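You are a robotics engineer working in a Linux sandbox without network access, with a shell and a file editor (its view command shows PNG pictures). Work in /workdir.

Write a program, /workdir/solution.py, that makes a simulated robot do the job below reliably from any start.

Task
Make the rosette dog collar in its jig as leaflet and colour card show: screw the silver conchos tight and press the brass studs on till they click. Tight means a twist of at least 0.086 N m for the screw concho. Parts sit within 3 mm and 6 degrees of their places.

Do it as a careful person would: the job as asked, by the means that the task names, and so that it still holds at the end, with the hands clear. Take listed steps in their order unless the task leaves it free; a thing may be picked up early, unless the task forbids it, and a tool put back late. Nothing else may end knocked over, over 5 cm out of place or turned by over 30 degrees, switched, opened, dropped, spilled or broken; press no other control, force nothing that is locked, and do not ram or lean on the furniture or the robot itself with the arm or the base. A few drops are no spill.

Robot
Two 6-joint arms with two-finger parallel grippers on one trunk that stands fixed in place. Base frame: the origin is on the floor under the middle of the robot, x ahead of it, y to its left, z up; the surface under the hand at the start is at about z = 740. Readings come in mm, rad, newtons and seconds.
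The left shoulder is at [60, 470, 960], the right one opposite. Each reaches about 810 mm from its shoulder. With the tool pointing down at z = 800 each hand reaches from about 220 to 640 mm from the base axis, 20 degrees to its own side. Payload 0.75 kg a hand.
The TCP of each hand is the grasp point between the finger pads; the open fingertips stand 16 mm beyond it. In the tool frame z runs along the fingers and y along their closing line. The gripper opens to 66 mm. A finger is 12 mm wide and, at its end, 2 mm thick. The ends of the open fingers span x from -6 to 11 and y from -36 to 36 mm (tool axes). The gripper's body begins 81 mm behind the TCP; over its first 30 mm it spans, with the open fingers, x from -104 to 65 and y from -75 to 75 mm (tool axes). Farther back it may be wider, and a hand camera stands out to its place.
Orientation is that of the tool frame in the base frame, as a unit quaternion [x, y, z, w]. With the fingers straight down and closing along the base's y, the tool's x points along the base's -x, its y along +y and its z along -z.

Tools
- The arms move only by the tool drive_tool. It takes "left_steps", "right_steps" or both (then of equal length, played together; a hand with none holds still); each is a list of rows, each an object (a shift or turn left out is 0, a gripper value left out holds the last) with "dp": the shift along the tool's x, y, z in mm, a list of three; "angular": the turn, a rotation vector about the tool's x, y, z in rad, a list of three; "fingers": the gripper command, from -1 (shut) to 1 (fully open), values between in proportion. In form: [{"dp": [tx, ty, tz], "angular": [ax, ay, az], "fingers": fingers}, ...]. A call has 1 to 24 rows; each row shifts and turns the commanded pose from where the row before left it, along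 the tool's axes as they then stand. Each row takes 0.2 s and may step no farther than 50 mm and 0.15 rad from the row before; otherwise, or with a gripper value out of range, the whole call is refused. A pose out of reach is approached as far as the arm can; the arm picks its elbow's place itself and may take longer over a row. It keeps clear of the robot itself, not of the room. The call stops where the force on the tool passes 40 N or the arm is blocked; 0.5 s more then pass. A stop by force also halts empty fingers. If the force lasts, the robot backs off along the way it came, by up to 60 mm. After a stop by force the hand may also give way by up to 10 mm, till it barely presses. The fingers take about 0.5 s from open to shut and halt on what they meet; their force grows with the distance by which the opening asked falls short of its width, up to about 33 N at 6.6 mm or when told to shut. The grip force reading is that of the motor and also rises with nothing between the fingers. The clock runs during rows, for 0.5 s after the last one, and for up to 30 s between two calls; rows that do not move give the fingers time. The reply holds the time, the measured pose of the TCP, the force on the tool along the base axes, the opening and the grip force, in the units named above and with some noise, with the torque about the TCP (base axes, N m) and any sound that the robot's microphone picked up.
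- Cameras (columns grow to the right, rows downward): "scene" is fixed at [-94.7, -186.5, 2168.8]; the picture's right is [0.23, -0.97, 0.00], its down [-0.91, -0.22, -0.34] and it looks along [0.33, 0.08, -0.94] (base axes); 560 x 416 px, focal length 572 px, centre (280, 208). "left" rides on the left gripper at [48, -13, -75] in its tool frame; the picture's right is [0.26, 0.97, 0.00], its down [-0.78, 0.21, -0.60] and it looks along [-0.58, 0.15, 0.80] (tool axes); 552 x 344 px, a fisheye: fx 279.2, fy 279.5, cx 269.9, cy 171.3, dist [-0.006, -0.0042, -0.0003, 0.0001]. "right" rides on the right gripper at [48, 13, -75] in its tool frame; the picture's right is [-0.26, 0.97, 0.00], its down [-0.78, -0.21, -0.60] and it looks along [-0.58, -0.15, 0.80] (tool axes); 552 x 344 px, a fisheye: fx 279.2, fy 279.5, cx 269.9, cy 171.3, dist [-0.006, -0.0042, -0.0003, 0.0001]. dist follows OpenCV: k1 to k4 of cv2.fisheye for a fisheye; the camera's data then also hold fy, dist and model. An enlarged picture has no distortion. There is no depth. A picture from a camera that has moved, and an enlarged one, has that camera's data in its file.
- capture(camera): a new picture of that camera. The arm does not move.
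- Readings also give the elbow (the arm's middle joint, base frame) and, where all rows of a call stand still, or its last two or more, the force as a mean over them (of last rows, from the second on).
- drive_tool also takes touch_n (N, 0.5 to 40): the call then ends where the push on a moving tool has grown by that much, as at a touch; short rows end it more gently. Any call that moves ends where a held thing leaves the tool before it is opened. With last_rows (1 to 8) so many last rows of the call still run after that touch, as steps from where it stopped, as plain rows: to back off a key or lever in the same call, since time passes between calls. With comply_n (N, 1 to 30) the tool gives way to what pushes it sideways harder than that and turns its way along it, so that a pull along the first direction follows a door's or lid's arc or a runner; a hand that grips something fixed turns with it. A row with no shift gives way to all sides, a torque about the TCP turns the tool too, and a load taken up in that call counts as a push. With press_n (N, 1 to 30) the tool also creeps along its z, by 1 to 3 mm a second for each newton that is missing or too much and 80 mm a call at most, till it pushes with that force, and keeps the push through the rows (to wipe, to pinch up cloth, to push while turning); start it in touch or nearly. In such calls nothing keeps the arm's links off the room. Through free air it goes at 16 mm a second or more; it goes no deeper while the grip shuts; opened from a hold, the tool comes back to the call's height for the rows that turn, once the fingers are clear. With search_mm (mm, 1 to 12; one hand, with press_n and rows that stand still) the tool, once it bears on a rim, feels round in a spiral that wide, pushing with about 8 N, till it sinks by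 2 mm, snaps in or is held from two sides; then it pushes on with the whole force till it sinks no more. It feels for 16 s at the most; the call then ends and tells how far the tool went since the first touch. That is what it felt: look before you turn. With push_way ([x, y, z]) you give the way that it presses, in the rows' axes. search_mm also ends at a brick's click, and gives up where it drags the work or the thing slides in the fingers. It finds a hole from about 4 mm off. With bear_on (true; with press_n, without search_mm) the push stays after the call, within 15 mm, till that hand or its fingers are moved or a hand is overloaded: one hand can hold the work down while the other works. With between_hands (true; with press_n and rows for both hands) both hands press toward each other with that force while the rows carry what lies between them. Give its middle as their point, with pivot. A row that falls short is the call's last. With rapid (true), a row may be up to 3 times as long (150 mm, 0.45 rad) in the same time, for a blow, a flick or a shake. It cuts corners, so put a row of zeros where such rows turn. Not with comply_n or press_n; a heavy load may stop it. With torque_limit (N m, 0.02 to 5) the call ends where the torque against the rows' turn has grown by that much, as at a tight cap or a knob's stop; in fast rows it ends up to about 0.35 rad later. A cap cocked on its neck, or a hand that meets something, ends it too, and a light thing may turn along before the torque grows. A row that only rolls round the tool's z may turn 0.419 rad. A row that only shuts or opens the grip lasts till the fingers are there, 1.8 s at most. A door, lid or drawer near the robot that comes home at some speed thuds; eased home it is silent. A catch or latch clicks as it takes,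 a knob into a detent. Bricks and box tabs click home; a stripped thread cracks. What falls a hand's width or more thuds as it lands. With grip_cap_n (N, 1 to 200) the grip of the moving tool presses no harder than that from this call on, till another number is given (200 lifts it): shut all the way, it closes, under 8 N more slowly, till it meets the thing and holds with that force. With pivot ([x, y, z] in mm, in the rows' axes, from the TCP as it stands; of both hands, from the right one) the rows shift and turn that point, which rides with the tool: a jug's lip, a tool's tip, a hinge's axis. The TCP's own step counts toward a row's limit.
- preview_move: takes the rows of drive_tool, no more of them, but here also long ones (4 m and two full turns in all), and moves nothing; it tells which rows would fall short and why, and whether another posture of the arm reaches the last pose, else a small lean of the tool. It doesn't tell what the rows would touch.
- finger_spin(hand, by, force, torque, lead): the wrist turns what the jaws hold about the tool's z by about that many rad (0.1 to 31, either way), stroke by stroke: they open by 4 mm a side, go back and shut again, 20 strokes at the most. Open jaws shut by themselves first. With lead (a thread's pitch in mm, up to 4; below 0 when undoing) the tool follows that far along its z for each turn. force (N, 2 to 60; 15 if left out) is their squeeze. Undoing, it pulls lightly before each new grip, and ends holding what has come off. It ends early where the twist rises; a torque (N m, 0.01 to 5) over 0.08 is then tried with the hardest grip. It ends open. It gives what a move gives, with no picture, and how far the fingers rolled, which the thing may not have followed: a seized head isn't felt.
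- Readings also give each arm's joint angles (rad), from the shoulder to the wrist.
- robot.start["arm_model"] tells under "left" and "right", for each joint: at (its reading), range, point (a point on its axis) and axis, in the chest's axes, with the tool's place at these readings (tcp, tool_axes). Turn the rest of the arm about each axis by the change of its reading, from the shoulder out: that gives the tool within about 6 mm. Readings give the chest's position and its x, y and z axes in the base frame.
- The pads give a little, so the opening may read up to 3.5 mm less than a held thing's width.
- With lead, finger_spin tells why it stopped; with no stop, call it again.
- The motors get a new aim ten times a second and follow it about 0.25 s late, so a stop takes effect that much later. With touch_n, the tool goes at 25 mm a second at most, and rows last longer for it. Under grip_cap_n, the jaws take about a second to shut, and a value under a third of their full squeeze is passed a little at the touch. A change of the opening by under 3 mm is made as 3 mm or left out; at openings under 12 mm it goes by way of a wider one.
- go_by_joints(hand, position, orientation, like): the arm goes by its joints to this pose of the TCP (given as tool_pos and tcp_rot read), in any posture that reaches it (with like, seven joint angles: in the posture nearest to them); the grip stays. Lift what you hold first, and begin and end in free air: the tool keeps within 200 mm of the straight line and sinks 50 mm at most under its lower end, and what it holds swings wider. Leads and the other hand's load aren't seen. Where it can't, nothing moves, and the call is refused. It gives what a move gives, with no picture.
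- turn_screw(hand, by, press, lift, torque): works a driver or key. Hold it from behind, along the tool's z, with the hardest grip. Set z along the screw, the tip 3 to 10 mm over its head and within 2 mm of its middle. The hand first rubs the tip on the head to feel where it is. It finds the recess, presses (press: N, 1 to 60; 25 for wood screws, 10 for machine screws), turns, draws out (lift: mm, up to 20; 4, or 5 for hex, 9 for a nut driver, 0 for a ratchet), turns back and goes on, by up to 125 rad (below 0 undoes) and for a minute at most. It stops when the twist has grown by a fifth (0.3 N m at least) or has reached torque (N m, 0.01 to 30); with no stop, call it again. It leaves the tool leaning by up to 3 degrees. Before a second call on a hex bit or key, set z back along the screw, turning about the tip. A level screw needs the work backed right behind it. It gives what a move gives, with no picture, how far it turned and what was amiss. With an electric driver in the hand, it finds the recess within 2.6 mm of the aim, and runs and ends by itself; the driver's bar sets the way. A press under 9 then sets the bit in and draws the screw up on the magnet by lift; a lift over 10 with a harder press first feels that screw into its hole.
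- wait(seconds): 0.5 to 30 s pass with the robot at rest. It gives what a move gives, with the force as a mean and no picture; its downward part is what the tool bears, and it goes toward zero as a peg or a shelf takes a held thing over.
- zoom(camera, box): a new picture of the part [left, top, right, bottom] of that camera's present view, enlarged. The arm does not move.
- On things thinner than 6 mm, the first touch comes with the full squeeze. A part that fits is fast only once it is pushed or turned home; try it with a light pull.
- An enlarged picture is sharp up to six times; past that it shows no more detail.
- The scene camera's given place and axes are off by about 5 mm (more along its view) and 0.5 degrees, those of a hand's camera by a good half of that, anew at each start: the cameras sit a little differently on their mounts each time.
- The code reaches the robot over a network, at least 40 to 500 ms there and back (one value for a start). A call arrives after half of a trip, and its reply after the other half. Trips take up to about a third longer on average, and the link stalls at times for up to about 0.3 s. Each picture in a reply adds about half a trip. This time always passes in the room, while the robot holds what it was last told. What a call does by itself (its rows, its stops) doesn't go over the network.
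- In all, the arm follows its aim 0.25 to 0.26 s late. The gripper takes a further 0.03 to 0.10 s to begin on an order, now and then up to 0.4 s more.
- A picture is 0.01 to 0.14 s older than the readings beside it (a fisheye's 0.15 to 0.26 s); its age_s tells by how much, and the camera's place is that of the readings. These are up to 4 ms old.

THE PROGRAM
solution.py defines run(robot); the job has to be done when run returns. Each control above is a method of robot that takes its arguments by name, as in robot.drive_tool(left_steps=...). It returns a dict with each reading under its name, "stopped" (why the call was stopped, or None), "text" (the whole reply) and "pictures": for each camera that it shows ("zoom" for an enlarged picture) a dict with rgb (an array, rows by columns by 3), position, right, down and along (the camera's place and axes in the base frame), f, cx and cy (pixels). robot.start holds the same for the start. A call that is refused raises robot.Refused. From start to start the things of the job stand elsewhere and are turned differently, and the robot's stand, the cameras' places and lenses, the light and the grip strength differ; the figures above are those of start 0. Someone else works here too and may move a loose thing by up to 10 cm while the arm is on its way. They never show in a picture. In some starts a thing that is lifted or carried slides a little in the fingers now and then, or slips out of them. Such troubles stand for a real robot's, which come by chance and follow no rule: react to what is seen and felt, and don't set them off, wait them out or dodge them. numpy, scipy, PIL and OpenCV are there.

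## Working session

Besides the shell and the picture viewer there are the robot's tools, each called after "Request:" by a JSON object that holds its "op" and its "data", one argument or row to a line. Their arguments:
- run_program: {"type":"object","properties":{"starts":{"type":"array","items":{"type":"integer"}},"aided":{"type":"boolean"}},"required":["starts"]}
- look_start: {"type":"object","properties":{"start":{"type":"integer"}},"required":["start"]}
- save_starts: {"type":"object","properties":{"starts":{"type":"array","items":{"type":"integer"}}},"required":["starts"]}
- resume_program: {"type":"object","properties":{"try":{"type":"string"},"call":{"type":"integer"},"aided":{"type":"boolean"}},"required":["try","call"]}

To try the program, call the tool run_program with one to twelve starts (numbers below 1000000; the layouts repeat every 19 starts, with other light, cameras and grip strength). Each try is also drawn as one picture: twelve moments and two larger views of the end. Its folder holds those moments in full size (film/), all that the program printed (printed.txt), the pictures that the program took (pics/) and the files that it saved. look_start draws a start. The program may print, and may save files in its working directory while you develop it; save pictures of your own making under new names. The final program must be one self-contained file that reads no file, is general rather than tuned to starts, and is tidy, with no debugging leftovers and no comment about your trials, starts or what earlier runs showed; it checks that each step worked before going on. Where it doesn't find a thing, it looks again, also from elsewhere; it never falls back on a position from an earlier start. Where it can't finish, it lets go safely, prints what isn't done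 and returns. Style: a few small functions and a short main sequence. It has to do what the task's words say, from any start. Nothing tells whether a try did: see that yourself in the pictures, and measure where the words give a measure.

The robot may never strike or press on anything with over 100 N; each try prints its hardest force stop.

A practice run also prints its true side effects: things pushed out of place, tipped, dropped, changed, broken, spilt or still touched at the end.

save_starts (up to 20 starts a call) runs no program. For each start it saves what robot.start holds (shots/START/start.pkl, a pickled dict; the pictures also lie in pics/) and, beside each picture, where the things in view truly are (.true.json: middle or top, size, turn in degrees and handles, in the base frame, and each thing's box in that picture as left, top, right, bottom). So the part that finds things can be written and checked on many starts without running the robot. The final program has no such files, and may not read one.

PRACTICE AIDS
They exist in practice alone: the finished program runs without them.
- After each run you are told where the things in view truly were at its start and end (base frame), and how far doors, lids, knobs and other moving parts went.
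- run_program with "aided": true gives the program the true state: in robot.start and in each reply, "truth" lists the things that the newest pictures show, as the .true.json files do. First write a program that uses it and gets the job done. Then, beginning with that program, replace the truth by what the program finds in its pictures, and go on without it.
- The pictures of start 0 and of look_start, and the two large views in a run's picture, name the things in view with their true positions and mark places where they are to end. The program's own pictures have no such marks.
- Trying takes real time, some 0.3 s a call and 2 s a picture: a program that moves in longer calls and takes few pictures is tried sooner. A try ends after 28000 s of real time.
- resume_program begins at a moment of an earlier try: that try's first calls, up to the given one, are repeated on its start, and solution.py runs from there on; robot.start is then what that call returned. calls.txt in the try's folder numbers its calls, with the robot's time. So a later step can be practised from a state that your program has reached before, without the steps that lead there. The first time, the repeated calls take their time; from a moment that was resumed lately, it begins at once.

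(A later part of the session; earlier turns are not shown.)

```bash
cd /workdir; cat src/a_geom.py src/c_arm.py src/d_plan.py
```

```text
"""Make the rosette dog collar: face strap, large and small rosettes, conchos, studs."""
import itertools
from collections import namedtuple

import cv2
import numpy as np
from scipy import ndimage
from scipy.spatial.transform import Rotation

# ---------------------------------------------------------------- the kit (mm)
TABLE = 740.0
RAIL, COLLAR, PINS = TABLE + 14.5, TABLE + 16.0, TABLE + 18.0       # PINS: where the board holds its rosettes
JIG_HALF, JIG_ENDS = 29.8, (-265.0, 244.2)
POSTS = np.array([152, 125, 85, 42.5, 0, -42.5, -85, -125, -152])    # from the buckle on
LONG = (2, 4, 6)
POST_TOPS = COLLAR + np.array([17.4 if i in LONG else 8.4 for i in range(9)])
PETAL, FLUTE = np.pi / 6, np.pi / 8
UP = np.array([0.0, 0.0, 1.0])
TIP = np.array([-2.2, 0, 15.8])     # the lower corner of the fingertips, in tool axes


class Trouble(Exception):
    """A step that did not work."""


def require(condition, complaint):
    if not condition:
        raise Trouble(complaint)


# ---------------------------------------------------------------- geometry
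def rz(a):
    c, s = np.cos(a), np.sin(a)
    return np.array([[c, -s, 0], [s, c, 0], [0, 0, 1.0]])


def ry(a):
    c, s = np.cos(a), np.sin(a)
    return np.array([[c, 0, s], [0, 1.0, 0], [-s, 0, c]])


def turn(vector):
    return Rotation.from_rotvec(vector).as_matrix()


def rotvec(matrix):
    return Rotation.from_matrix(matrix).as_rotvec()


def norm(v):
    return np.linalg.norm(v, axis=-1)


def unit(v):
    return v / norm(v)[..., None]


def wrapped(angle, period=2 * np.pi):
    return (angle + period / 2) % period - period / 2


def eased(count):
    """Shares of a move that starts and ends gently."""
    return (1 - np.cos(np.linspace(0, np.pi, count + 1)[1:])) / 2


def leaning(heading, lean):
    """Tool axes with the fingers leaning toward a heading and the camera above them."""
    return rz(heading + np.pi) @ ry(np.pi + lean)


def heading_of(axes):
    return np.arctan2(axes[0, 1], -axes[1, 1])


def robust_fit(residuals, x, steps, prior, scale, rounds=5):
    """Gauss-Newton with Cauchy weights; prior is (mean, spread) of x."""
    x = np.array(x, float)
    mean, spread = prior
    for _ in range(rounds):
        r = residuals(x)
        slope = np.array([(residuals(x + d) - r) / d.sum() for d in np.diag(steps)]).T
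        weighted = slope.T / (scale ** 2 + r ** 2)
        x -= np.linalg.solve(weighted @ slope + np.diag(1.0 / np.square(spread)),
                             weighted @ r + (x - mean) / np.square(spread))
    return x


def finger_points(width, side, step=9):
    """Points on the outline of one finger, in tool axes."""
    z = np.r_[np.arange(16, -22, -step), -22, -38, -52, -64, -75]
    edges = np.c_[np.interp(-z, [-16, 38, 52, 75], [-2.2, -20, -28, -21]),
                  np.interp(-z, [-16, 38, 52, 75], [6.5, 22, 30, 21])]
    faces = np.c_[np.interp(-z, [0, 55], [0, 4]), np.interp(-z, [-16, 9, 39, 52], [2, 13, 24, 28])]
    return np.array([[x, side * (width / 2 + y), k] for k, xs, ys in zip(z, edges, faces)
                     for x in (*xs, xs.mean()) for y in ys])


class Chain:
    """Kinematics of one arm, with all joints counted the way of the right arm."""

    def __init__(self, start, side):
        model = start['arm_model'][side]
        points = np.array(model['point'])
        way = np.sign(model['axis'][0][2])
        self.signs = np.array([way, 1, 1, way, 1, way])
        at = np.delete(model['at'], 2) * self.signs
        self.shoulder = points[1] + start['chest position']
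        self.upper = (rz(at[0]) @ ry(at[1])).T @ (points[3] - points[1]) * [1, 0, 1]
        self.fore, self.tool = norm(points[5] - points[3]), norm(model['tcp'] - points[5])

    def frames(self, q):
        """Place and axes of the tool, and a point and direction for each joint."""
        base = rz(q[0])
        fore = base @ ry(q[1] + q[2])
        rolled = fore @ rz(q[3])
        axes = rolled @ ry(q[4]) @ rz(q[5])
        elbow = self.shoulder + base @ ry(q[1]) @ self.upper
        wrist = elbow + fore[:, 2] * self.fore
        points = np.array([self.shoulder, self.shoulder, elbow, wrist, wrist, wrist])
        ways = np.array([UP, base[:, 1], base[:, 1], fore[:, 2], rolled[:, 1], axes[:, 2]])
        return wrist + axes[:, 2] * self.tool, axes, points, ways

    def forward(self, q):
        return self.frames(q)[:2]

    def jacobian(self, q, point=(0, 0, 0)):
        place, axes, points, ways = self.frames(q)
        return np.vstack([np.cross(ways, place + axes @ point - points).T, ways.T])

    def loads(self, q):
        """The arm's own weight on each joint, as a lever in metres."""
        place, _, points, ways = self.frames(q)
        links = np.array([points[2] - points[1], points[3] - points[2], place - points[3]])
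        shares = np.array([[0, 0, 0], [1, .62, .25], [0, .62, .25], [0, 0, .25], [0, 0, .25], [0, 0, 0]])
        return (np.cross(shares @ links, -UP) * ways).sum(1) / 1000

    def inverse(self, place, axes):
        wrist = place - axes[:, 2] * self.tool - self.shoulder
        upper, skew = norm(self.upper), np.arctan2(self.upper[0], self.upper[2])
        cosine = (wrist @ wrist - upper ** 2 - self.fore ** 2) / (2 * upper * self.fore)
        bend = np.arccos(np.clip(cosine, -1, 1))
        base = np.arctan2(wrist[1], wrist[0])
        lift = (np.arctan2(np.hypot(*wrist[:2]), wrist[2]) - skew
                - np.arctan2(self.fore * np.sin(bend), upper + self.fore * np.cos(bend)))
        rest = (rz(base) @ ry(lift + bend + skew)).T @ axes
        return np.array([base, lift, bend + skew, np.arctan2(rest[1, 2], rest[0, 2]),
                         np.arccos(np.clip(rest[2, 2], -1, 1)), np.arctan2(rest[2, 1], -rest[2, 0])])


ERROR_SPREAD = np.r_[[0.03] * 3, [0.05] * 3, [0.005] * 3, [0.02] * 4]    # joints, camera, sag

# ---------------------------------------------------------------- arms
class Arm:
    """One arm, steered in joint space so that sag and friction can be allowed for."""
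    STIFFNESS = np.array([240, 240, 240, 65, 65, 65])       # N m for each rad that a motor's aim leads

    def __init__(self, robot, side):
        self.robot, self.side = robot, side
        self.chain = Chain(robot.start, side)
        self.errors, self.camera_shift = np.zeros(13), np.zeros(3)
        self.table_tint = np.zeros(2)
        self.note(robot.start)
        self.aim = self.q.copy()        # the joint angles that the motors are told
        self.bias, self.push = -self.band(self.q)[0], np.zeros(6)
        self.lens = View(robot.start['pictures'][side], self)

    def note(self, reply):
        """Take over the readings of a reply; the tool's pose refines the coarse joint angles."""
        self.reply = reply
        read = lambda name: np.array(reply[f'{self.side}_{name}'])
        q = np.delete(read('joint angles'), 2) * self.chain.signs
        place, axes = self.chain.forward(q)
        gap = np.r_[read('tool_pos') - place, rotvec(Rotation.from_quat(read('tcp_rot')).as_matrix() @ axes.T)]
        weights = np.repeat([10, 1400], 3)
        self.q = q + np.linalg.lstsq(np.vstack([self.chain.jacobian(q) * weights[:, None], np.eye(6) * 1800]),
                                     np.r_[gap * weights, np.zeros(6)], rcond=None)[0]
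        self.width = float(read('grip_width'))

    def offsets(self, q, errors):
        return errors[:6] + np.r_[0, errors[9:], 0] * self.chain.loads(q)

    def true_pose(self, q=None, errors=None):
        """Where the fingertips truly are, and the tool's axes."""
        q = self.q if q is None else q
        place, axes = self.chain.forward(q + self.offsets(q, self.errors if errors is None else errors))
        return place + axes @ TIP, axes

    def solve(self, tip, axes):
        q = self.chain.inverse(tip - axes @ TIP, axes)
        return q - self.offsets(q, self.errors)

    def band(self, q):
        """Middle and half width of the range in which a motor's aim may lead without moving it."""
        load = self.chain.loads(q)[1]
        return (np.array([0, 0.016 - 0.075 * load, 0, 0, 0, 0]),
                np.array([0.0015, 0.009 + 0.022 * load, 0.005, 0.002, 0.003, 0.002]))

    def play(self, aims, opening=None, **options):
        """Send joint aims as rows, split where a row would be too long."""
        rows, ends, aims = [], [self.aim], list(aims)
        while aims:
            (p0, r0), (p1, r1) = self.chain.forward(ends[-1]), self.chain.forward(aims[0])
            shift, twist = r0.T @ (p1 - p0), rotvec(r0.T @ r1)
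            if norm(shift) > 45 or norm(twist) > 0.14 or np.abs(aims[0] - ends[-1]).max() > 0.2:
                aims.insert(0, (ends[-1] + aims[0]) / 2)
            else:
                rows.append({'dp': shift.tolist(), 'angular': twist.tolist()})
                ends.append(aims.pop(0))
        if opening is not None:
            rows[0]['fingers'] = float(np.clip(opening / 33 - 1, -1, 1))
        for i in range(0, len(rows), 24):
            self.note(self.robot.drive_tool(**{self.side + '_steps': rows[i:i + 24]}, **options))
            self.aim = ends[i + 1:i + 25][-1]
            if self.reply['stopped']:
                self.aim, self.bias, self.push = self.q.copy(), np.zeros(6), np.zeros(6)
                raise Trouble(self.reply['stopped'])

    def follow(self, path, opening=None, forces=None):
        """Move along joint angles, each motor leading by the edge of its friction band.

        In touch with something, forces tells how hard to bear down at each step. In free air the bands are learnt."""
        aims, last, runs = [], self.q, np.zeros(6)
        lead = self.aim - self.q - self.band(self.q)[0] - self.push
        for q, force in zip(path, np.zeros(len(path)) if forces is None else forces):
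            middle, half = self.band(q)
            step = (q - last) * (np.abs(q - last) > 0.001)
            lead = np.where(step, self.bias + np.sign(step) * half, lead)
            runs, last = runs * (runs * step >= 0) + step, last + step
            self.push = -force * self.chain.jacobian(q, TIP)[2] / 1000 / self.STIFFNESS
            aims.append(q + middle + lead + self.push)
        self.play(aims + aims[-1:], opening)
        if forces is None and np.abs(runs[1:3]).min() > 0.007:
            middle, half = self.band(self.q)
            lead = self.aim - self.q - middle
            self.bias = np.where(np.abs(runs) > half, lead - np.sign(runs) * half, np.clip(self.bias, lead - half, lead + half))

    def glide(self, place, axes=None, speed=30, opening=None):
        """Move the tool in a straight line, easing in and out."""
        p0, r0 = self.true_pose()
        twist = np.zeros(3) if axes is None else rotvec(r0.T @ axes)
        count = int(1.4 * max(norm(place - p0) / speed, norm(twist) / 0.12)) + 2
        self.follow([self.solve(p0 + s * (place - p0), r0 @ turn(s * twist)) for s in eased(count)], opening)

    def settle(self, place, axes, within=0.5, slack=1.0):
        """Run up to a pose from above and inside until it is met, level within one margin and in height within the other.

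        Coming always the same way, every joint stops at the same edge of its friction band."""
        q = self.solve(place, axes)
        inward = unit((self.chain.shoulder - place) * [1, 1, 0])
        run = q - self.solve(place + 5 * UP + 2.5 * inward, axes)
        run = np.copysign(np.maximum(abs(run), [0.0025, 0.009, 0.012, 0.005, 0.005, 0.005]), run)
        for tries in range(10):
            self.follow([q - run, q - run, q - run / 2, q])
            miss = self.true_pose()[0] - place
            if max(norm(miss[:2]) / within, abs(miss[2]) / slack) < 1 + 0.15 * tries:
                return
        raise Trouble('the hand does not come to rest in its place')

    def descend(self, z, force=0):
        """Go straight down to a height, or as far as the soft joints push the hand; gives how far it fell short."""
        tip, axes = self.true_pose()
        shares = np.linspace(0, 1, int((tip[2] - z) / 3) + 3)[1:]
        self.follow([self.solve(tip + s * (z - tip[2]) * UP, axes) for s in shares], None, force * shares)
        return self.true_pose()[0][2] - z

    def bear(self, force):
        """Bear down with a force where the hand stands; 0 takes the load off."""
        self.follow([self.q] * 2, None, [force] * 2)

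    def grip(self, opening):
        self.play([self.aim] * 2, opening)
        return self.width

    def look(self):
        return View(self.robot.capture(camera=self.side)['pictures'][self.side], self)

    def zoom(self, point, radius):
        """An enlarged picture of the surroundings of a point."""
        lens = self.lens
        lens.q = self.q
        lens.locate()
        height, width = lens.rgb.shape[:2]
        half = np.clip(lens.picture['f'] * radius / norm(point - lens.eye), 46, height / 2)
        u, v = np.clip(lens.project(point), half, [width - half, height - half])
        box = [int(round(b)) for b in (u - half, v - half, u + half, v + half)]
        return View(self.robot.zoom(camera=self.side, box=box)['pictures']['zoom'], self)


# ---------------------------------------------------------------- postures and paths
def box_points(xs, ys, zs, step=14):
    spans = [np.linspace(a, b, int((b - a) / step) + 2) for a, b in (xs, ys, zs)]
    return np.stack(np.meshgrid(*spans), -1).reshape(-1, 3)


HAND_BODY = np.vstack([box_points((-22, 22), (-76, 76), (-102, -74)),       # finger rail
                       box_points((36, 66), (-26, 26), (-95, -64)),         # camera
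                       box_points((-112, 66), (-24, 24), (-150, -106)),     # brackets
                       box_points((-36, 36), (-36, 36), (-240, -150), 36)])     # wrist
LEANS = np.radians([35, 42])     # leaning, the hands reach farther and their cameras look straight down
HOVER = TABLE + 47      # a part this high is well over the posts
CLEAR = TABLE + 57      # fingertips this high pass over everything but the cards
HEADINGS = np.radians(np.arange(-180, 180, 3))
CELLS = grid((470, 0), (430, 760), 2.0, TABLE)
Way = namedtuple('Way', 'cost heading lean axes q')


def cell_values(chart, points):
    """What a chart of the table holds at some points."""
    index = np.rint((points[..., :2] - CELLS[0, 0, :2]) / 2).astype(int)
    return chart[tuple(np.moveaxis(np.clip(index, 0, np.array(chart.shape) - 1), -1, 0))]


def headroom(heights, points):
    """How far the lowest of some points is above what stands under it."""
    return (points[..., 2] - cell_values(heights, points)).min()


def joint_room(q):
    """How far a posture is from the joints' ends, the stretched elbow and the straight wrist."""
    return min(2 * (1.185 - q[1]), q[2] - 0.62, 2.8 - q[2], 2.97 - abs(q[3]), q[4] - 0.2, 2.07 - q[4], 3.0 - abs(q[5]))


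def postures(arm, tip, heights, opening, leans=LEANS, headings=HEADINGS):
    """The ways to have the fingertips at a place, best first."""
    fingers = np.vstack([finger_points(opening, side, 3) for side in (-1, 1)]) - TIP
    ways = []
    for lean, heading in itertools.product(leans, headings):
        axes = leaning(heading, lean)
        q = arm.solve(tip, axes)
        room = joint_room(q)
        if room < 0 or joint_room(arm.solve(np.r_[tip[:2], max(tip[2], CLEAR)], axes)) < -0.03:
            continue
        near = headroom(heights, tip + fingers @ axes.T + [0, 0, 2])
        body = headroom(heights, tip + (HAND_BODY - TIP) @ axes.T) - 6
        if body > 0:
            strain = 0.05 / (room + 0.05) + 0.6 * max(0, 1.25 - q[2]) + 0.3 * max(0, 0.6 - q[4])
            ways.append(Way(strain + 2 / (body + 2) + 0.2 * max(0, -near) + 0.3 * lean, heading, lean, axes, q))
    return sorted(ways, key=lambda way: way.cost)


def rise(arm):
    """Lift the hand straight up, clear of everything low."""
    tip = arm.true_pose()[0]
    if tip[2] < CLEAR - 4:
        arm.glide(np.r_[tip[:2], CLEAR])


def travel(arm, q, heights, opening=None):
    """Go to a high posture by the joints, arching over whatever is in the hand's way."""
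    rise(arm)
    heights = np.maximum(heights, CLEAR - 18)
    hand = np.vstack([HAND_BODY] + [finger_points(opening or arm.width, side) for side in (-1, 1)]) - TIP
    count = int(np.abs((q - arm.q) * [3, 3, 2, 1, 1, 1]).max() / 0.09) + 3
    shares = np.linspace(0, 1, count + 1)[1:, None]
    line = arm.q + (1 - np.cos(np.pi * shares)) / 2 * (q - arm.q)
    best = (-np.inf, line)
    for arch in np.arange(0, 0.8, 0.02):
        path = line + arch * np.sin(np.pi * shares).clip(0) ** 0.7 * [0, -1, 0.5, 0, 0, 0]
        path[:, 2] = np.minimum(path[:, 2], np.maximum(line[:, 2], 2.6))
        rooms = np.array([headroom(heights, p + hand @ r.T) for p, r in map(arm.true_pose, path)])
        best = max(best, (rooms.min(), path), key=lambda way: way[0])
        if rooms.min() > min(14, rooms[0] - 2, rooms[-1] - 2):
            break
    arm.follow(list(best[1]), opening)


def approach(arm, tip, axes, heights, opening=None):
    """Travel to above a pose and come straight down to it."""
    travel(arm, arm.solve(np.r_[tip[:2], max(tip[2], CLEAR)], axes), heights, opening)
    if tip[2] < CLEAR:
        arm.glide(tip, axes)
```

```bash
cd /workdir; cat src/b_view.py src/e_survey.py
```

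```text
# ---------------------------------------------------------------- pictures
class View:
    """One picture, with its camera placed where the arm's calibration says it is."""

    def __init__(self, picture, arm):
        self.picture, self.arm, self.q, self.width = picture, arm, arm.q.copy(), arm.width
        self.rgb = picture['rgb']
        self.fisheye = picture.get('model') == 'fisheye'
        place, axes = arm.chain.forward(self.q)
        self.mount = axes.T @ (picture['position'] - place)
        self.gaze = axes.T @ np.column_stack([picture[k] for k in ('right', 'down', 'along')])
        self.locate()

    def locate(self, errors=None):
        errors = self.arm.errors if errors is None else errors
        self.tip, self.tool = self.arm.true_pose(self.q, errors)
        skew = self.tool @ turn(errors[6:9])
        self.eye = self.tip + skew @ (self.mount + self.arm.camera_shift - TIP)
        self.axes = skew @ self.gaze
        return self

    def project(self, points):
        c = self.picture
        x, y, z = np.moveaxis((points - self.eye) @ self.axes, -1, 0)
        if self.fisheye:
            off = np.hypot(x, y) + 1e-9
            angle = np.arctan2(off, z)
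            gain = angle * np.polyval([*c['dist'][::-1], 1], angle ** 2) / off
        else:
            gain = 1 / np.maximum(z, 1e-3)
        return np.stack([c['cx'] + c['f'] * gain * x, c['cy'] + c.get('fy', c['f']) * gain * y], -1)

    def hidden(self):
        """Mask of the pixels behind the fingers or outside the lens' circle."""
        mask = (self.rgb.max(2) < 6).astype(np.uint8)
        for side in (-1, 1):
            outline = self.project(self.tip + (finger_points(self.width, side) - TIP) @ self.tool.T)
            for i in range(0, len(outline) - 6, 6):
                cv2.fillConvexPoly(mask, cv2.convexHull(outline[i:i + 12].clip(-5e3, 5e3).astype(np.int32)), 1)
        return mask

    def sees(self, points, slant=1.2):
        """Which points lie in the open, and not too far to the side for their depth."""
        free = 1 - cv2.dilate(self.hidden(), np.ones((7, 7)))
        rays = points - self.eye
        return (self.sample(free, points) > 0) & (norm(rays[..., :2]) < -slant * rays[..., 2])

    def logs(self, blur=0.7):
        """Logarithms of red, green and blue: their differences do not depend on shade."""
        return np.log(cv2.GaussianBlur(self.rgb.astype(np.float32), (0, 0), blur) + 4)

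    def sample(self, image, points, outside=0):
        """The values of a picture-sized array at points of the room."""
        uv = self.project(points).astype(np.float32)
        values = cv2.remap(image, uv[..., 0], uv[..., 1], cv2.INTER_LINEAR, borderValue=(outside,) * 3)
        return values.reshape(points.shape[:-1] + image.shape[2:])


def edge_field(logs, blur, power):
    """Strength and doubled direction of the colour edges at each pixel."""
    colours = cv2.GaussianBlur(logs, (0, 0), blur) @ np.float32([[.2, 1, 0], [.2, -1, -1], [.2, 0, 1]])
    du, dv = (cv2.Sobel(colours, -1, *order, scale=2.5 * blur / 8) for order in ((1, 0), (0, 1)))
    uu, vv, uv = (product @ np.ones(3, np.float32) for product in (du * du, dv * dv, du * dv))
    return np.dstack([uu - vv, 2 * uv]) / ((uu + vv + 0.1 ** 2) ** power)[..., None]


def match(view, outline, along, start, spans, seen=None, nodes=11):
    """Search, coarse to fine, for the numbers that lay an outline on a picture's edges.

    outline turns the numbers into points of the room, and along is the outline's direction there.
    Gives the numbers and the share of the outline that the picture bears out."""
    x, spans = np.array(start, float), np.array(spans, float)
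    lattice = np.stack(np.meshgrid(*[np.linspace(-1, 1, nodes)] * len(x)), -1).reshape(-1, len(x))
    seen = 1 - cv2.dilate(view.hidden(), np.ones((9, 9))) if seen is None else seen
    finest = 0.8 if view.fisheye else 1.6

    def support(pixels, power):
        u, v = np.moveaxis(pixels, -1, 0).astype(np.float32)
        field = cv2.remap(edge_field(view.logs(0.5), blur, power) * seen[..., None], u, v, cv2.INTER_LINEAR)
        return (field * facing).sum(2).mean(1)

    while True:
        pixels = view.project(outline(x))
        du, dv = unit(view.project(outline(x) + 0.1 * along) - pixels).T
        facing = np.c_[dv * dv - du * du, -2 * du * dv]
        flows = np.array([view.project(outline(x + d)) - pixels for d in np.diag(spans)])
        step = np.median(norm(flows), 1).max() * 2 / (nodes - 1)
        blur = max(0.5 * step, finest)
        x += spans * lattice[support(pixels + np.tensordot(lattice, flows, 1), 0.75).argmax()]
        spans *= 3.6 / (nodes - 1)
        if step < 0.2 * finest:
            return x, support(view.project(outline(x))[None], 1)[0]


def circle(radius, count):
    """Points of a level circle about the origin, and its direction at them."""
    angles = np.linspace(0, 2 * np.pi, count, endpoint=False)
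    spokes = np.c_[np.cos(angles), np.sin(angles), 0 * angles]
    return radius * spokes, np.cross(UP, spokes)


def rings(*sizes):
    """The outline of a turned part from its level rings, each (radius, height)."""
    points, along = circle(1, 72)
    return np.vstack([radius * points + height * UP for radius, height in sizes]), np.tile(along, (len(sizes), 1))


def petals(radius):
    """The outline of a rosette with a petal along x, and its hole."""
    points, along = (part[np.r_[-5:6]] for part in circle(0.26 * radius, 36))
    arcs = [((points + [0.74 * radius, 0, 3.3]) @ rz(i * PETAL).T, along @ rz(i * PETAL).T) for i in range(12)]
    return tuple(map(np.vstack, zip(*arcs, rings((2.95, 4)))))


def flutes():
    """The outline of a concho's knurled rim."""
    corners = circle(1, 32)[0] * np.tile([9.5, 8.8], 16)[:, None] + 8 * UP
    along = np.roll(corners, -1, 0) - corners
    return np.vstack([corners + share * along for share in (0.15, 0.4, 0.6, 0.85)]), np.tile(unit(along), (4, 1))


def find_round(view, outline, guess, reach, depth, yaw=0.0):
    """How clearly a round thing shows near a guess, and its place."""
    points, along = (part @ rz(yaw).T for part in outline)
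    ways = np.array([[1, 0, 0], [0, 1, 0], unit(view.eye - guess)])
    x, clarity = match(view, lambda x: guess + x @ ways + points, along, (0, 0, 0), (reach, reach, depth))
    return clarity, guess + x @ ways


def camera_shift(view):
    """How far the camera sits from its nominal place, by the outline of the fingertips."""
    corners = np.array([[-2.2, 0, 15.8], [6.4, 0, 15.7], [6.6, 1.8, 17.5], [-8.8, 1.5, -6],
                        [8.3, 0.5, -6], [11.8, 11.8, -6]]) + [0, view.width / 2, 0]
    points, along = [], []
    for tip in (corners, corners * [1, -1, 1]):
        tip = view.tip + (tip - TIP) @ view.tool.T
        hull = cv2.convexHull(view.project(tip).astype(np.float32), returnPoints=False)[:, 0]
        for i, j in zip(hull, np.roll(hull, -1)):
            if min(i, j) < 3:
                edge = np.linspace(tip[i], tip[j], int(norm(tip[i] - tip[j])) + 2)[1:-1]
                points += list(edge)
                along += [unit(tip[j] - tip[i])] * len(edge)
    shift, _ = match(view, lambda x: points - view.tool @ x, np.array(along), (0, 0, 0), (8, 8, 7),
                     np.ones(view.rgb.shape[:2], np.float32), 21)
    return view.arm.camera_shift + shift


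def grid(middle, half, step, z):
    """Points of a level rectangle; rows run along x and columns along y."""
    xs, ys = (m + np.arange(-h, h + step / 2, step) for m, h in zip(middle, half))
    return np.stack(np.meshgrid(xs, ys, [z], indexing='ij'), -1)[:, :, 0]


WARM, DARK, YELLOW = (1, 0, -1), (0, -1, 0), (0, 2, -2)     # mixes of log red, green and blue


def jig_outline(jig, eye):
    """Edge points of jig and collar: place, outward direction and what fades outward."""
    edges = []
    for side in (-1, 1):
        facing = side * (eye[0] - jig[0]) > JIG_HALF
        for y in np.arange(JIG_ENDS[0] + 8, JIG_ENDS[1] - 4, 7):
            edges.append((side * JIG_HALF, y, TABLE if facing else RAIL, side, 0, *WARM))
        inner = (16.5, RAIL) if side * (eye[0] - jig[0]) > -150 else (14.7, COLLAR)
        for y in np.arange(-220, 180, 7):
            edges.append((side * inner[0], y, inner[1], side, 0, *DARK))
        end = JIG_ENDS[side > 0]
        for x in np.arange(-26, 27, 3):
            edges.append((x, end, TABLE if side * (eye[1] - jig[1] - end) > 0 else RAIL, 0, side, *WARM))
    edges = np.array(edges)
    return edges[:, :3] + [*jig, 0], np.c_[edges[:, 3:5], np.zeros(len(edges))], edges[:, 5:]


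def trace_edges(view, points, outward, mixes, reach):
    """Look across each expected edge; gives which were found, their pixels and normals."""
    pixels = view.project(points)
    along = view.project(points + np.cross(outward, UP)) - pixels
    normals = unit(along[:, ::-1] * [-1, 1])
    normals *= np.sign(((view.project(points + outward) - pixels) * normals).sum(1))[:, None]
    offsets = np.arange(-reach - 2, reach + 2.1, 0.5)
    u, v = (pixels[:, None] + offsets[:, None] * normals[:, None]).astype(np.float32).transpose(2, 0, 1)
    profile = (cv2.remap(view.logs(), u, v, cv2.INTER_LINEAR) * mixes[:, None]).sum(2)
    covered = cv2.remap(cv2.dilate(view.hidden(), np.ones((21, 21))), u, v, cv2.INTER_NEAREST, borderValue=1)
    fall = -ndimage.gaussian_filter1d(profile, 1.2, axis=1, order=1) * 2
    best = np.argmax((fall * (1 - 0.3 * (offsets / reach) ** 2))[:, 4:-4], 1) + 4
    rows = np.arange(len(points))
    before, peak, after = (fall[rows, best + k] for k in (-1, 0, 1))
    found = (peak > 0.06) & (peak >= np.maximum(before, after)) & (covered[rows, best] == 0)
    shift = offsets[best] + 0.25 * (before - after) / np.minimum(before - 2 * peak + after, -1e-9)
    return found, pixels + shift[:, None] * normals, normals


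def spot_jig(view, guess, spread):
    """Where the jig seems to lie in a view, as (middle, yaw): a dark band between two warm rails."""
    logs, seen = view.logs(1.0), 1 - view.hidden().astype(np.float32)
    best = (12,)
    for yaw in np.radians(np.arange(-10, 10.1, 1.25)):
        points = grid((0, 0), (spread + 46, spread + 270), 2, 0) @ rz(yaw).T + [*guess, RAIL]
        flat = ndimage.uniform_filter1d(view.sample(logs, points), 4, axis=0)
        green, warm = flat[..., 1], flat @ np.float32(WARM)
        contrasts = [np.minimum(np.roll(green, 11 * s, 0) - green,
                                np.roll(warm, 11 * s, 0) - np.roll(warm, 21 * s, 0)) for s in (-1, 1)]
        whole = ndimage.minimum_filter1d(view.sample(seen, points), 43, axis=0, mode='constant') > 0.9
        votes = (np.clip(np.minimum(*contrasts) / 0.3, 0, 1) - 0.35) * whole
        totals = ndimage.uniform_filter1d(votes, 245, axis=1, mode='constant')[:, 130:-140] * 245
        totals -= 2 * np.abs(np.linspace(-1, 1, totals.shape[1]))
        i, j = np.unravel_index(totals.argmax(), totals.shape)
        if totals[i, j] > best[0]:
            best = (totals[i, j], points[i, j + 135, :2], yaw)
    return best[1:]


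def fit_errors(arms, jig, sightings, scale):
    """Joint offsets, sag and camera mounts of both arms and the jig's place, from its edges."""
    def residuals(x):
        parts = []
        for view, points, pixels, normals in sightings:
            view.locate(x[2:].reshape(2, -1)[arms.index(view.arm)])
            parts.append(((view.project(points + [*x[:2], 0]) - pixels) * normals).sum(1))
        return np.concatenate(parts)

    spread = np.r_[50, 50, ERROR_SPREAD, ERROR_SPREAD]
    x = robust_fit(residuals, np.r_[jig, arms[0].errors, arms[1].errors], spread / 200,
                   (np.r_[jig, np.zeros(26)], spread / 4), scale, 3)
    arms[0].errors, arms[1].errors = x[2:].reshape(2, -1)
    return x[:2]


def sight_jig(view, jig, reaches, seems):
    """The jig's edges in a view: their places on the jig, their pixels and their normals."""
    points, outward, mixes = jig_outline(jig, view.eye)
    points -= [*jig, 0]
    middle, yaw = seems
    parts = []
    for part, reach in zip((outward[:, 1] == 0, outward[:, 1] != 0), reaches):
        found, pixels, normals = trace_edges(view, points[part] @ rz(yaw).T + [*middle, 0], outward[part], mixes[part], reach)
        parts.append((points[part][found], pixels[found], normals[found]))
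    return (view, *map(np.concatenate, zip(*parts)))


def calibrate(arms, views, jig):
    """Fit both arms' errors and the jig's place to the survey's views, ever more narrowly."""
    for arm in arms:
        arm.camera_shift = np.median([camera_shift(view) for view in views if view.arm is arm], 0)
    for spread, reaches, scale in ((50, (8, 50), 12), (24, (6, 50), 6), (0, (6, 30), 3),
                                   (0, (4, 10), 1.2), (0, (3, 3), 0.6)):
        seems = [spot_jig(view.locate(), jig, spread) if spread else (jig, 0) for view in views]
        sightings = [sight_jig(view.locate(), jig, reaches, seen) for view, seen in zip(views, seems) if seen]
        jig = fit_errors(arms, jig, sightings, scale)
    for arm in arms:
        arm.table_tint = table_tint([view.locate() for view in views if view.arm is arm], jig)
    return jig

# ---------------------------------------------------------------- finding things
# rim: height of the visible edge; period: turn after which the outline repeats; tint: against the table
Kind = namedtuple('Kind', 'radius rim height outline period tint')
LARGE, SMALL = (18.3, 3.6, 4, petals(19), PETAL), (13.0, 3.6, 4, petals(13.5), PETAL)
KINDS = {'teal': Kind(*LARGE, (-1.18, -0.10)), 'yellow': Kind(*SMALL, (0.41, -1.28)),
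         'red': Kind(*LARGE, (1.59, -0.20)), 'white': Kind(*SMALL, (0.25, -0.27)),
         'purple': Kind(*LARGE, (0.76, 0.53)), 'orange': Kind(*SMALL, (1.01, -0.74)),
         'concho': Kind(9.15, 7.0, 11, flutes(), FLUTE, (0.21, -0.18)),
         'stud': Kind(7.0, 8.0, 12, rings((6.96, 8)), 0, (0.40, -0.94))}
TINTS = np.float32([[1, 0], [-1, -1], [0, 1]])      # log red and log blue against log green


def table_tint(views, jig):
    """The table's colour as one camera sees it."""
    points = grid((jig[0] - 120, 0), (85, 450), 5, TABLE)
    tints = np.vstack([(v.sample(v.logs(), points) @ TINTS)[v.sees(points)] for v in views])
    warmth = tints[:, 0] - tints[:, 1]
    return np.median(tints[warmth < np.percentile(warmth, 60)], 0)


def likeness(tints, tint):
    """How well tints agree with a part's: its hue counts, less so its depth."""
    way, size = unit(np.array(tint)), norm(tint)
    depth, stray = tints @ way / size, tints @ (way[::-1] * [1, -1])
    return np.clip(np.minimum(4 * depth - 1.8, 6 - 3 * depth), 0, 1) * np.exp(-(stray / (0.1 + 0.15 * size)) ** 2)


def find_parts(views, name, floor, middle, half):
    """Round things of a part's size and colour in a rectangle, as (score, place of the foot), best first."""
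    kind, step = KINDS[name], 1.25
    points = grid(middle, half, step, floor + kind.rim)
    span = step * np.arange(-17, 18)
    spokes = span + 1j * span[:, None]
    ring = np.exp(-((abs(spokes) - kind.radius) / 0.8) ** 2)
    ring = ring / ring.sum() * np.exp(2j * np.angle(spokes))
    face = np.float32(abs(abs(spokes) - 0.6 * kind.radius) < 0.25 * kind.radius)
    total, weights = 0, 0.1
    for view in views:
        logs = view.sample(view.logs(0.5), points)
        field = edge_field(logs, 0.8, 1)
        roundness = cv2.filter2D(field[..., 0], -1, ring.real) + cv2.filter2D(field[..., 1], -1, ring.imag)
        colour = cv2.filter2D(likeness(logs @ TINTS - view.arm.table_tint, kind.tint), -1, face / face.sum())
        seen = cv2.erode(np.uint8(view.sees(points)), np.ones((int(2 * kind.radius / step),) * 2))
        weight = seen * ((view.eye[2] - floor) / norm(points - view.eye)) ** 6
        total = total + weight * cv2.dilate(roundness.clip(0) ** 2 * colour, np.ones((5, 5)))
        weights = weights + weight
    score = cv2.GaussianBlur(total / weights, (0, 0), 1.5)
    rows, columns = np.nonzero((score > 0.05) & (score == cv2.dilate(score, np.ones((17, 17)))))
    return sorted(zip(score[rows, columns], points[rows, columns] - kind.rim * UP), key=lambda spot: -spot[0])


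def find_post(view, guess):
    """How clearly a post shows from above, as a bright disc in a dark hole, and the place of its top."""
    points = grid(guess[:2], (10, 10), 0.1, guess[2] - 1.5)
    slopes = np.dstack(np.gradient(cv2.GaussianBlur(view.sample(view.logs(), points)[..., 0], (0, 0), 1.2)))
    slopes /= np.hypot(norm(slopes), 0.05)[..., None]
    span = 0.1 * np.arange(-26, 27)
    spokes = span[:, None] + 1j * span
    ring = np.exp(-((abs(spokes) - 2.1) / 0.15) ** 2)
    ring = -ring / ring.sum() * np.exp(1j * np.angle(spokes))
    score = (cv2.filter2D(slopes[..., 0], -1, ring.real) + cv2.filter2D(slopes[..., 1], -1, ring.imag))[26:-26, 26:-26]
    return score.max(), points[26:-26, 26:-26].reshape(-1, 3)[score.argmax()] + 1.5 * UP


def find_holes(view, z):
    """Places of the dark dots with a light, warm rim in a level plane."""
    points = grid(view.eye[:2], [1.2 * (view.eye[2] - z)] * 2, 1.0, z)
    logs = view.sample(view.logs(0.5), points)
    light = cv2.GaussianBlur(logs[..., 1], (0, 0), 1.0)
    spokes = [(int(round(6.5 * np.cos(a))), int(round(6.5 * np.sin(a)))) for a in np.arange(12) * np.pi / 6]
    depth = cv2.GaussianBlur(np.min([np.roll(light, s, (0, 1)) for s in spokes], 0) - light, (0, 0), 1.0)
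    rim = cv2.blur(logs @ TINTS - np.float32(view.arm.table_tint), (13, 13))
    dots = (depth > 0.3) & (depth == cv2.dilate(depth, np.ones((9, 9)))) & view.sees(points)
    return points[dots & (rim[..., 1] < -0.3) & (rim[..., 0] < 0.75)]


def find_strap(views, z):
    """The strap by its row of holes, as (holes seen, middle, direction toward the buckle's side)."""
    best = (0, None, None)
    for view in views:
        holes = find_holes(view, z)
        for a, b in itertools.permutations(holes, 2):
            if b[1] < a[1] or not 75 < norm(b - a) < 95:
                continue
            way = unit(b - a)
            for post in POSTS:
                misses = norm(a + np.outer(POSTS - post, way)[:, None] - holes).min(1)
                score = np.clip(1.5 - misses / 5, 0, 1).sum()
                if score > best[0]:
                    best = (score, a - post * way, way)
    return best


def bare_table(views, points):
    """Where the table's own colour shows."""
    votes = weights = 0
    for view in views:
        tints = view.sample(view.logs(), points) @ TINTS - view.arm.table_tint
        weight = view.sees(points, 1.5) * ((view.eye[2] - TABLE) / norm(points - view.eye)) ** 4
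        votes = votes + weight * ((tints[..., 0] - tints[..., 1] < 0.17) & (norm(tints) < 0.35))
        weights = weights + weight
    return votes > 0.4 * weights + 0.02


def card_heights(bare, points, jig):
    """Heights of the leaflet and the colour card, which lean back from their feet."""
    x, y = np.moveaxis(points[..., :2] - jig, -1, 0)
    beyond = (x > JIG_HALF + 8) | ((x > -30) & ((y < JIG_ENDS[0] - 12) | (y > JIG_ENDS[1] + 120)))
    covered = cv2.morphologyEx(np.uint8(beyond & ~bare), cv2.MORPH_OPEN, np.ones((17, 17)))
    covered = cv2.dilate(np.maximum.accumulate(covered, 0), np.ones((3, 3))) > 0
    foot = ndimage.minimum_filter1d(np.where(covered, x, 1e3).min(0), 41)
    return TABLE + covered * np.clip(10 + 1.7 * (x - foot), 0, 270)
```

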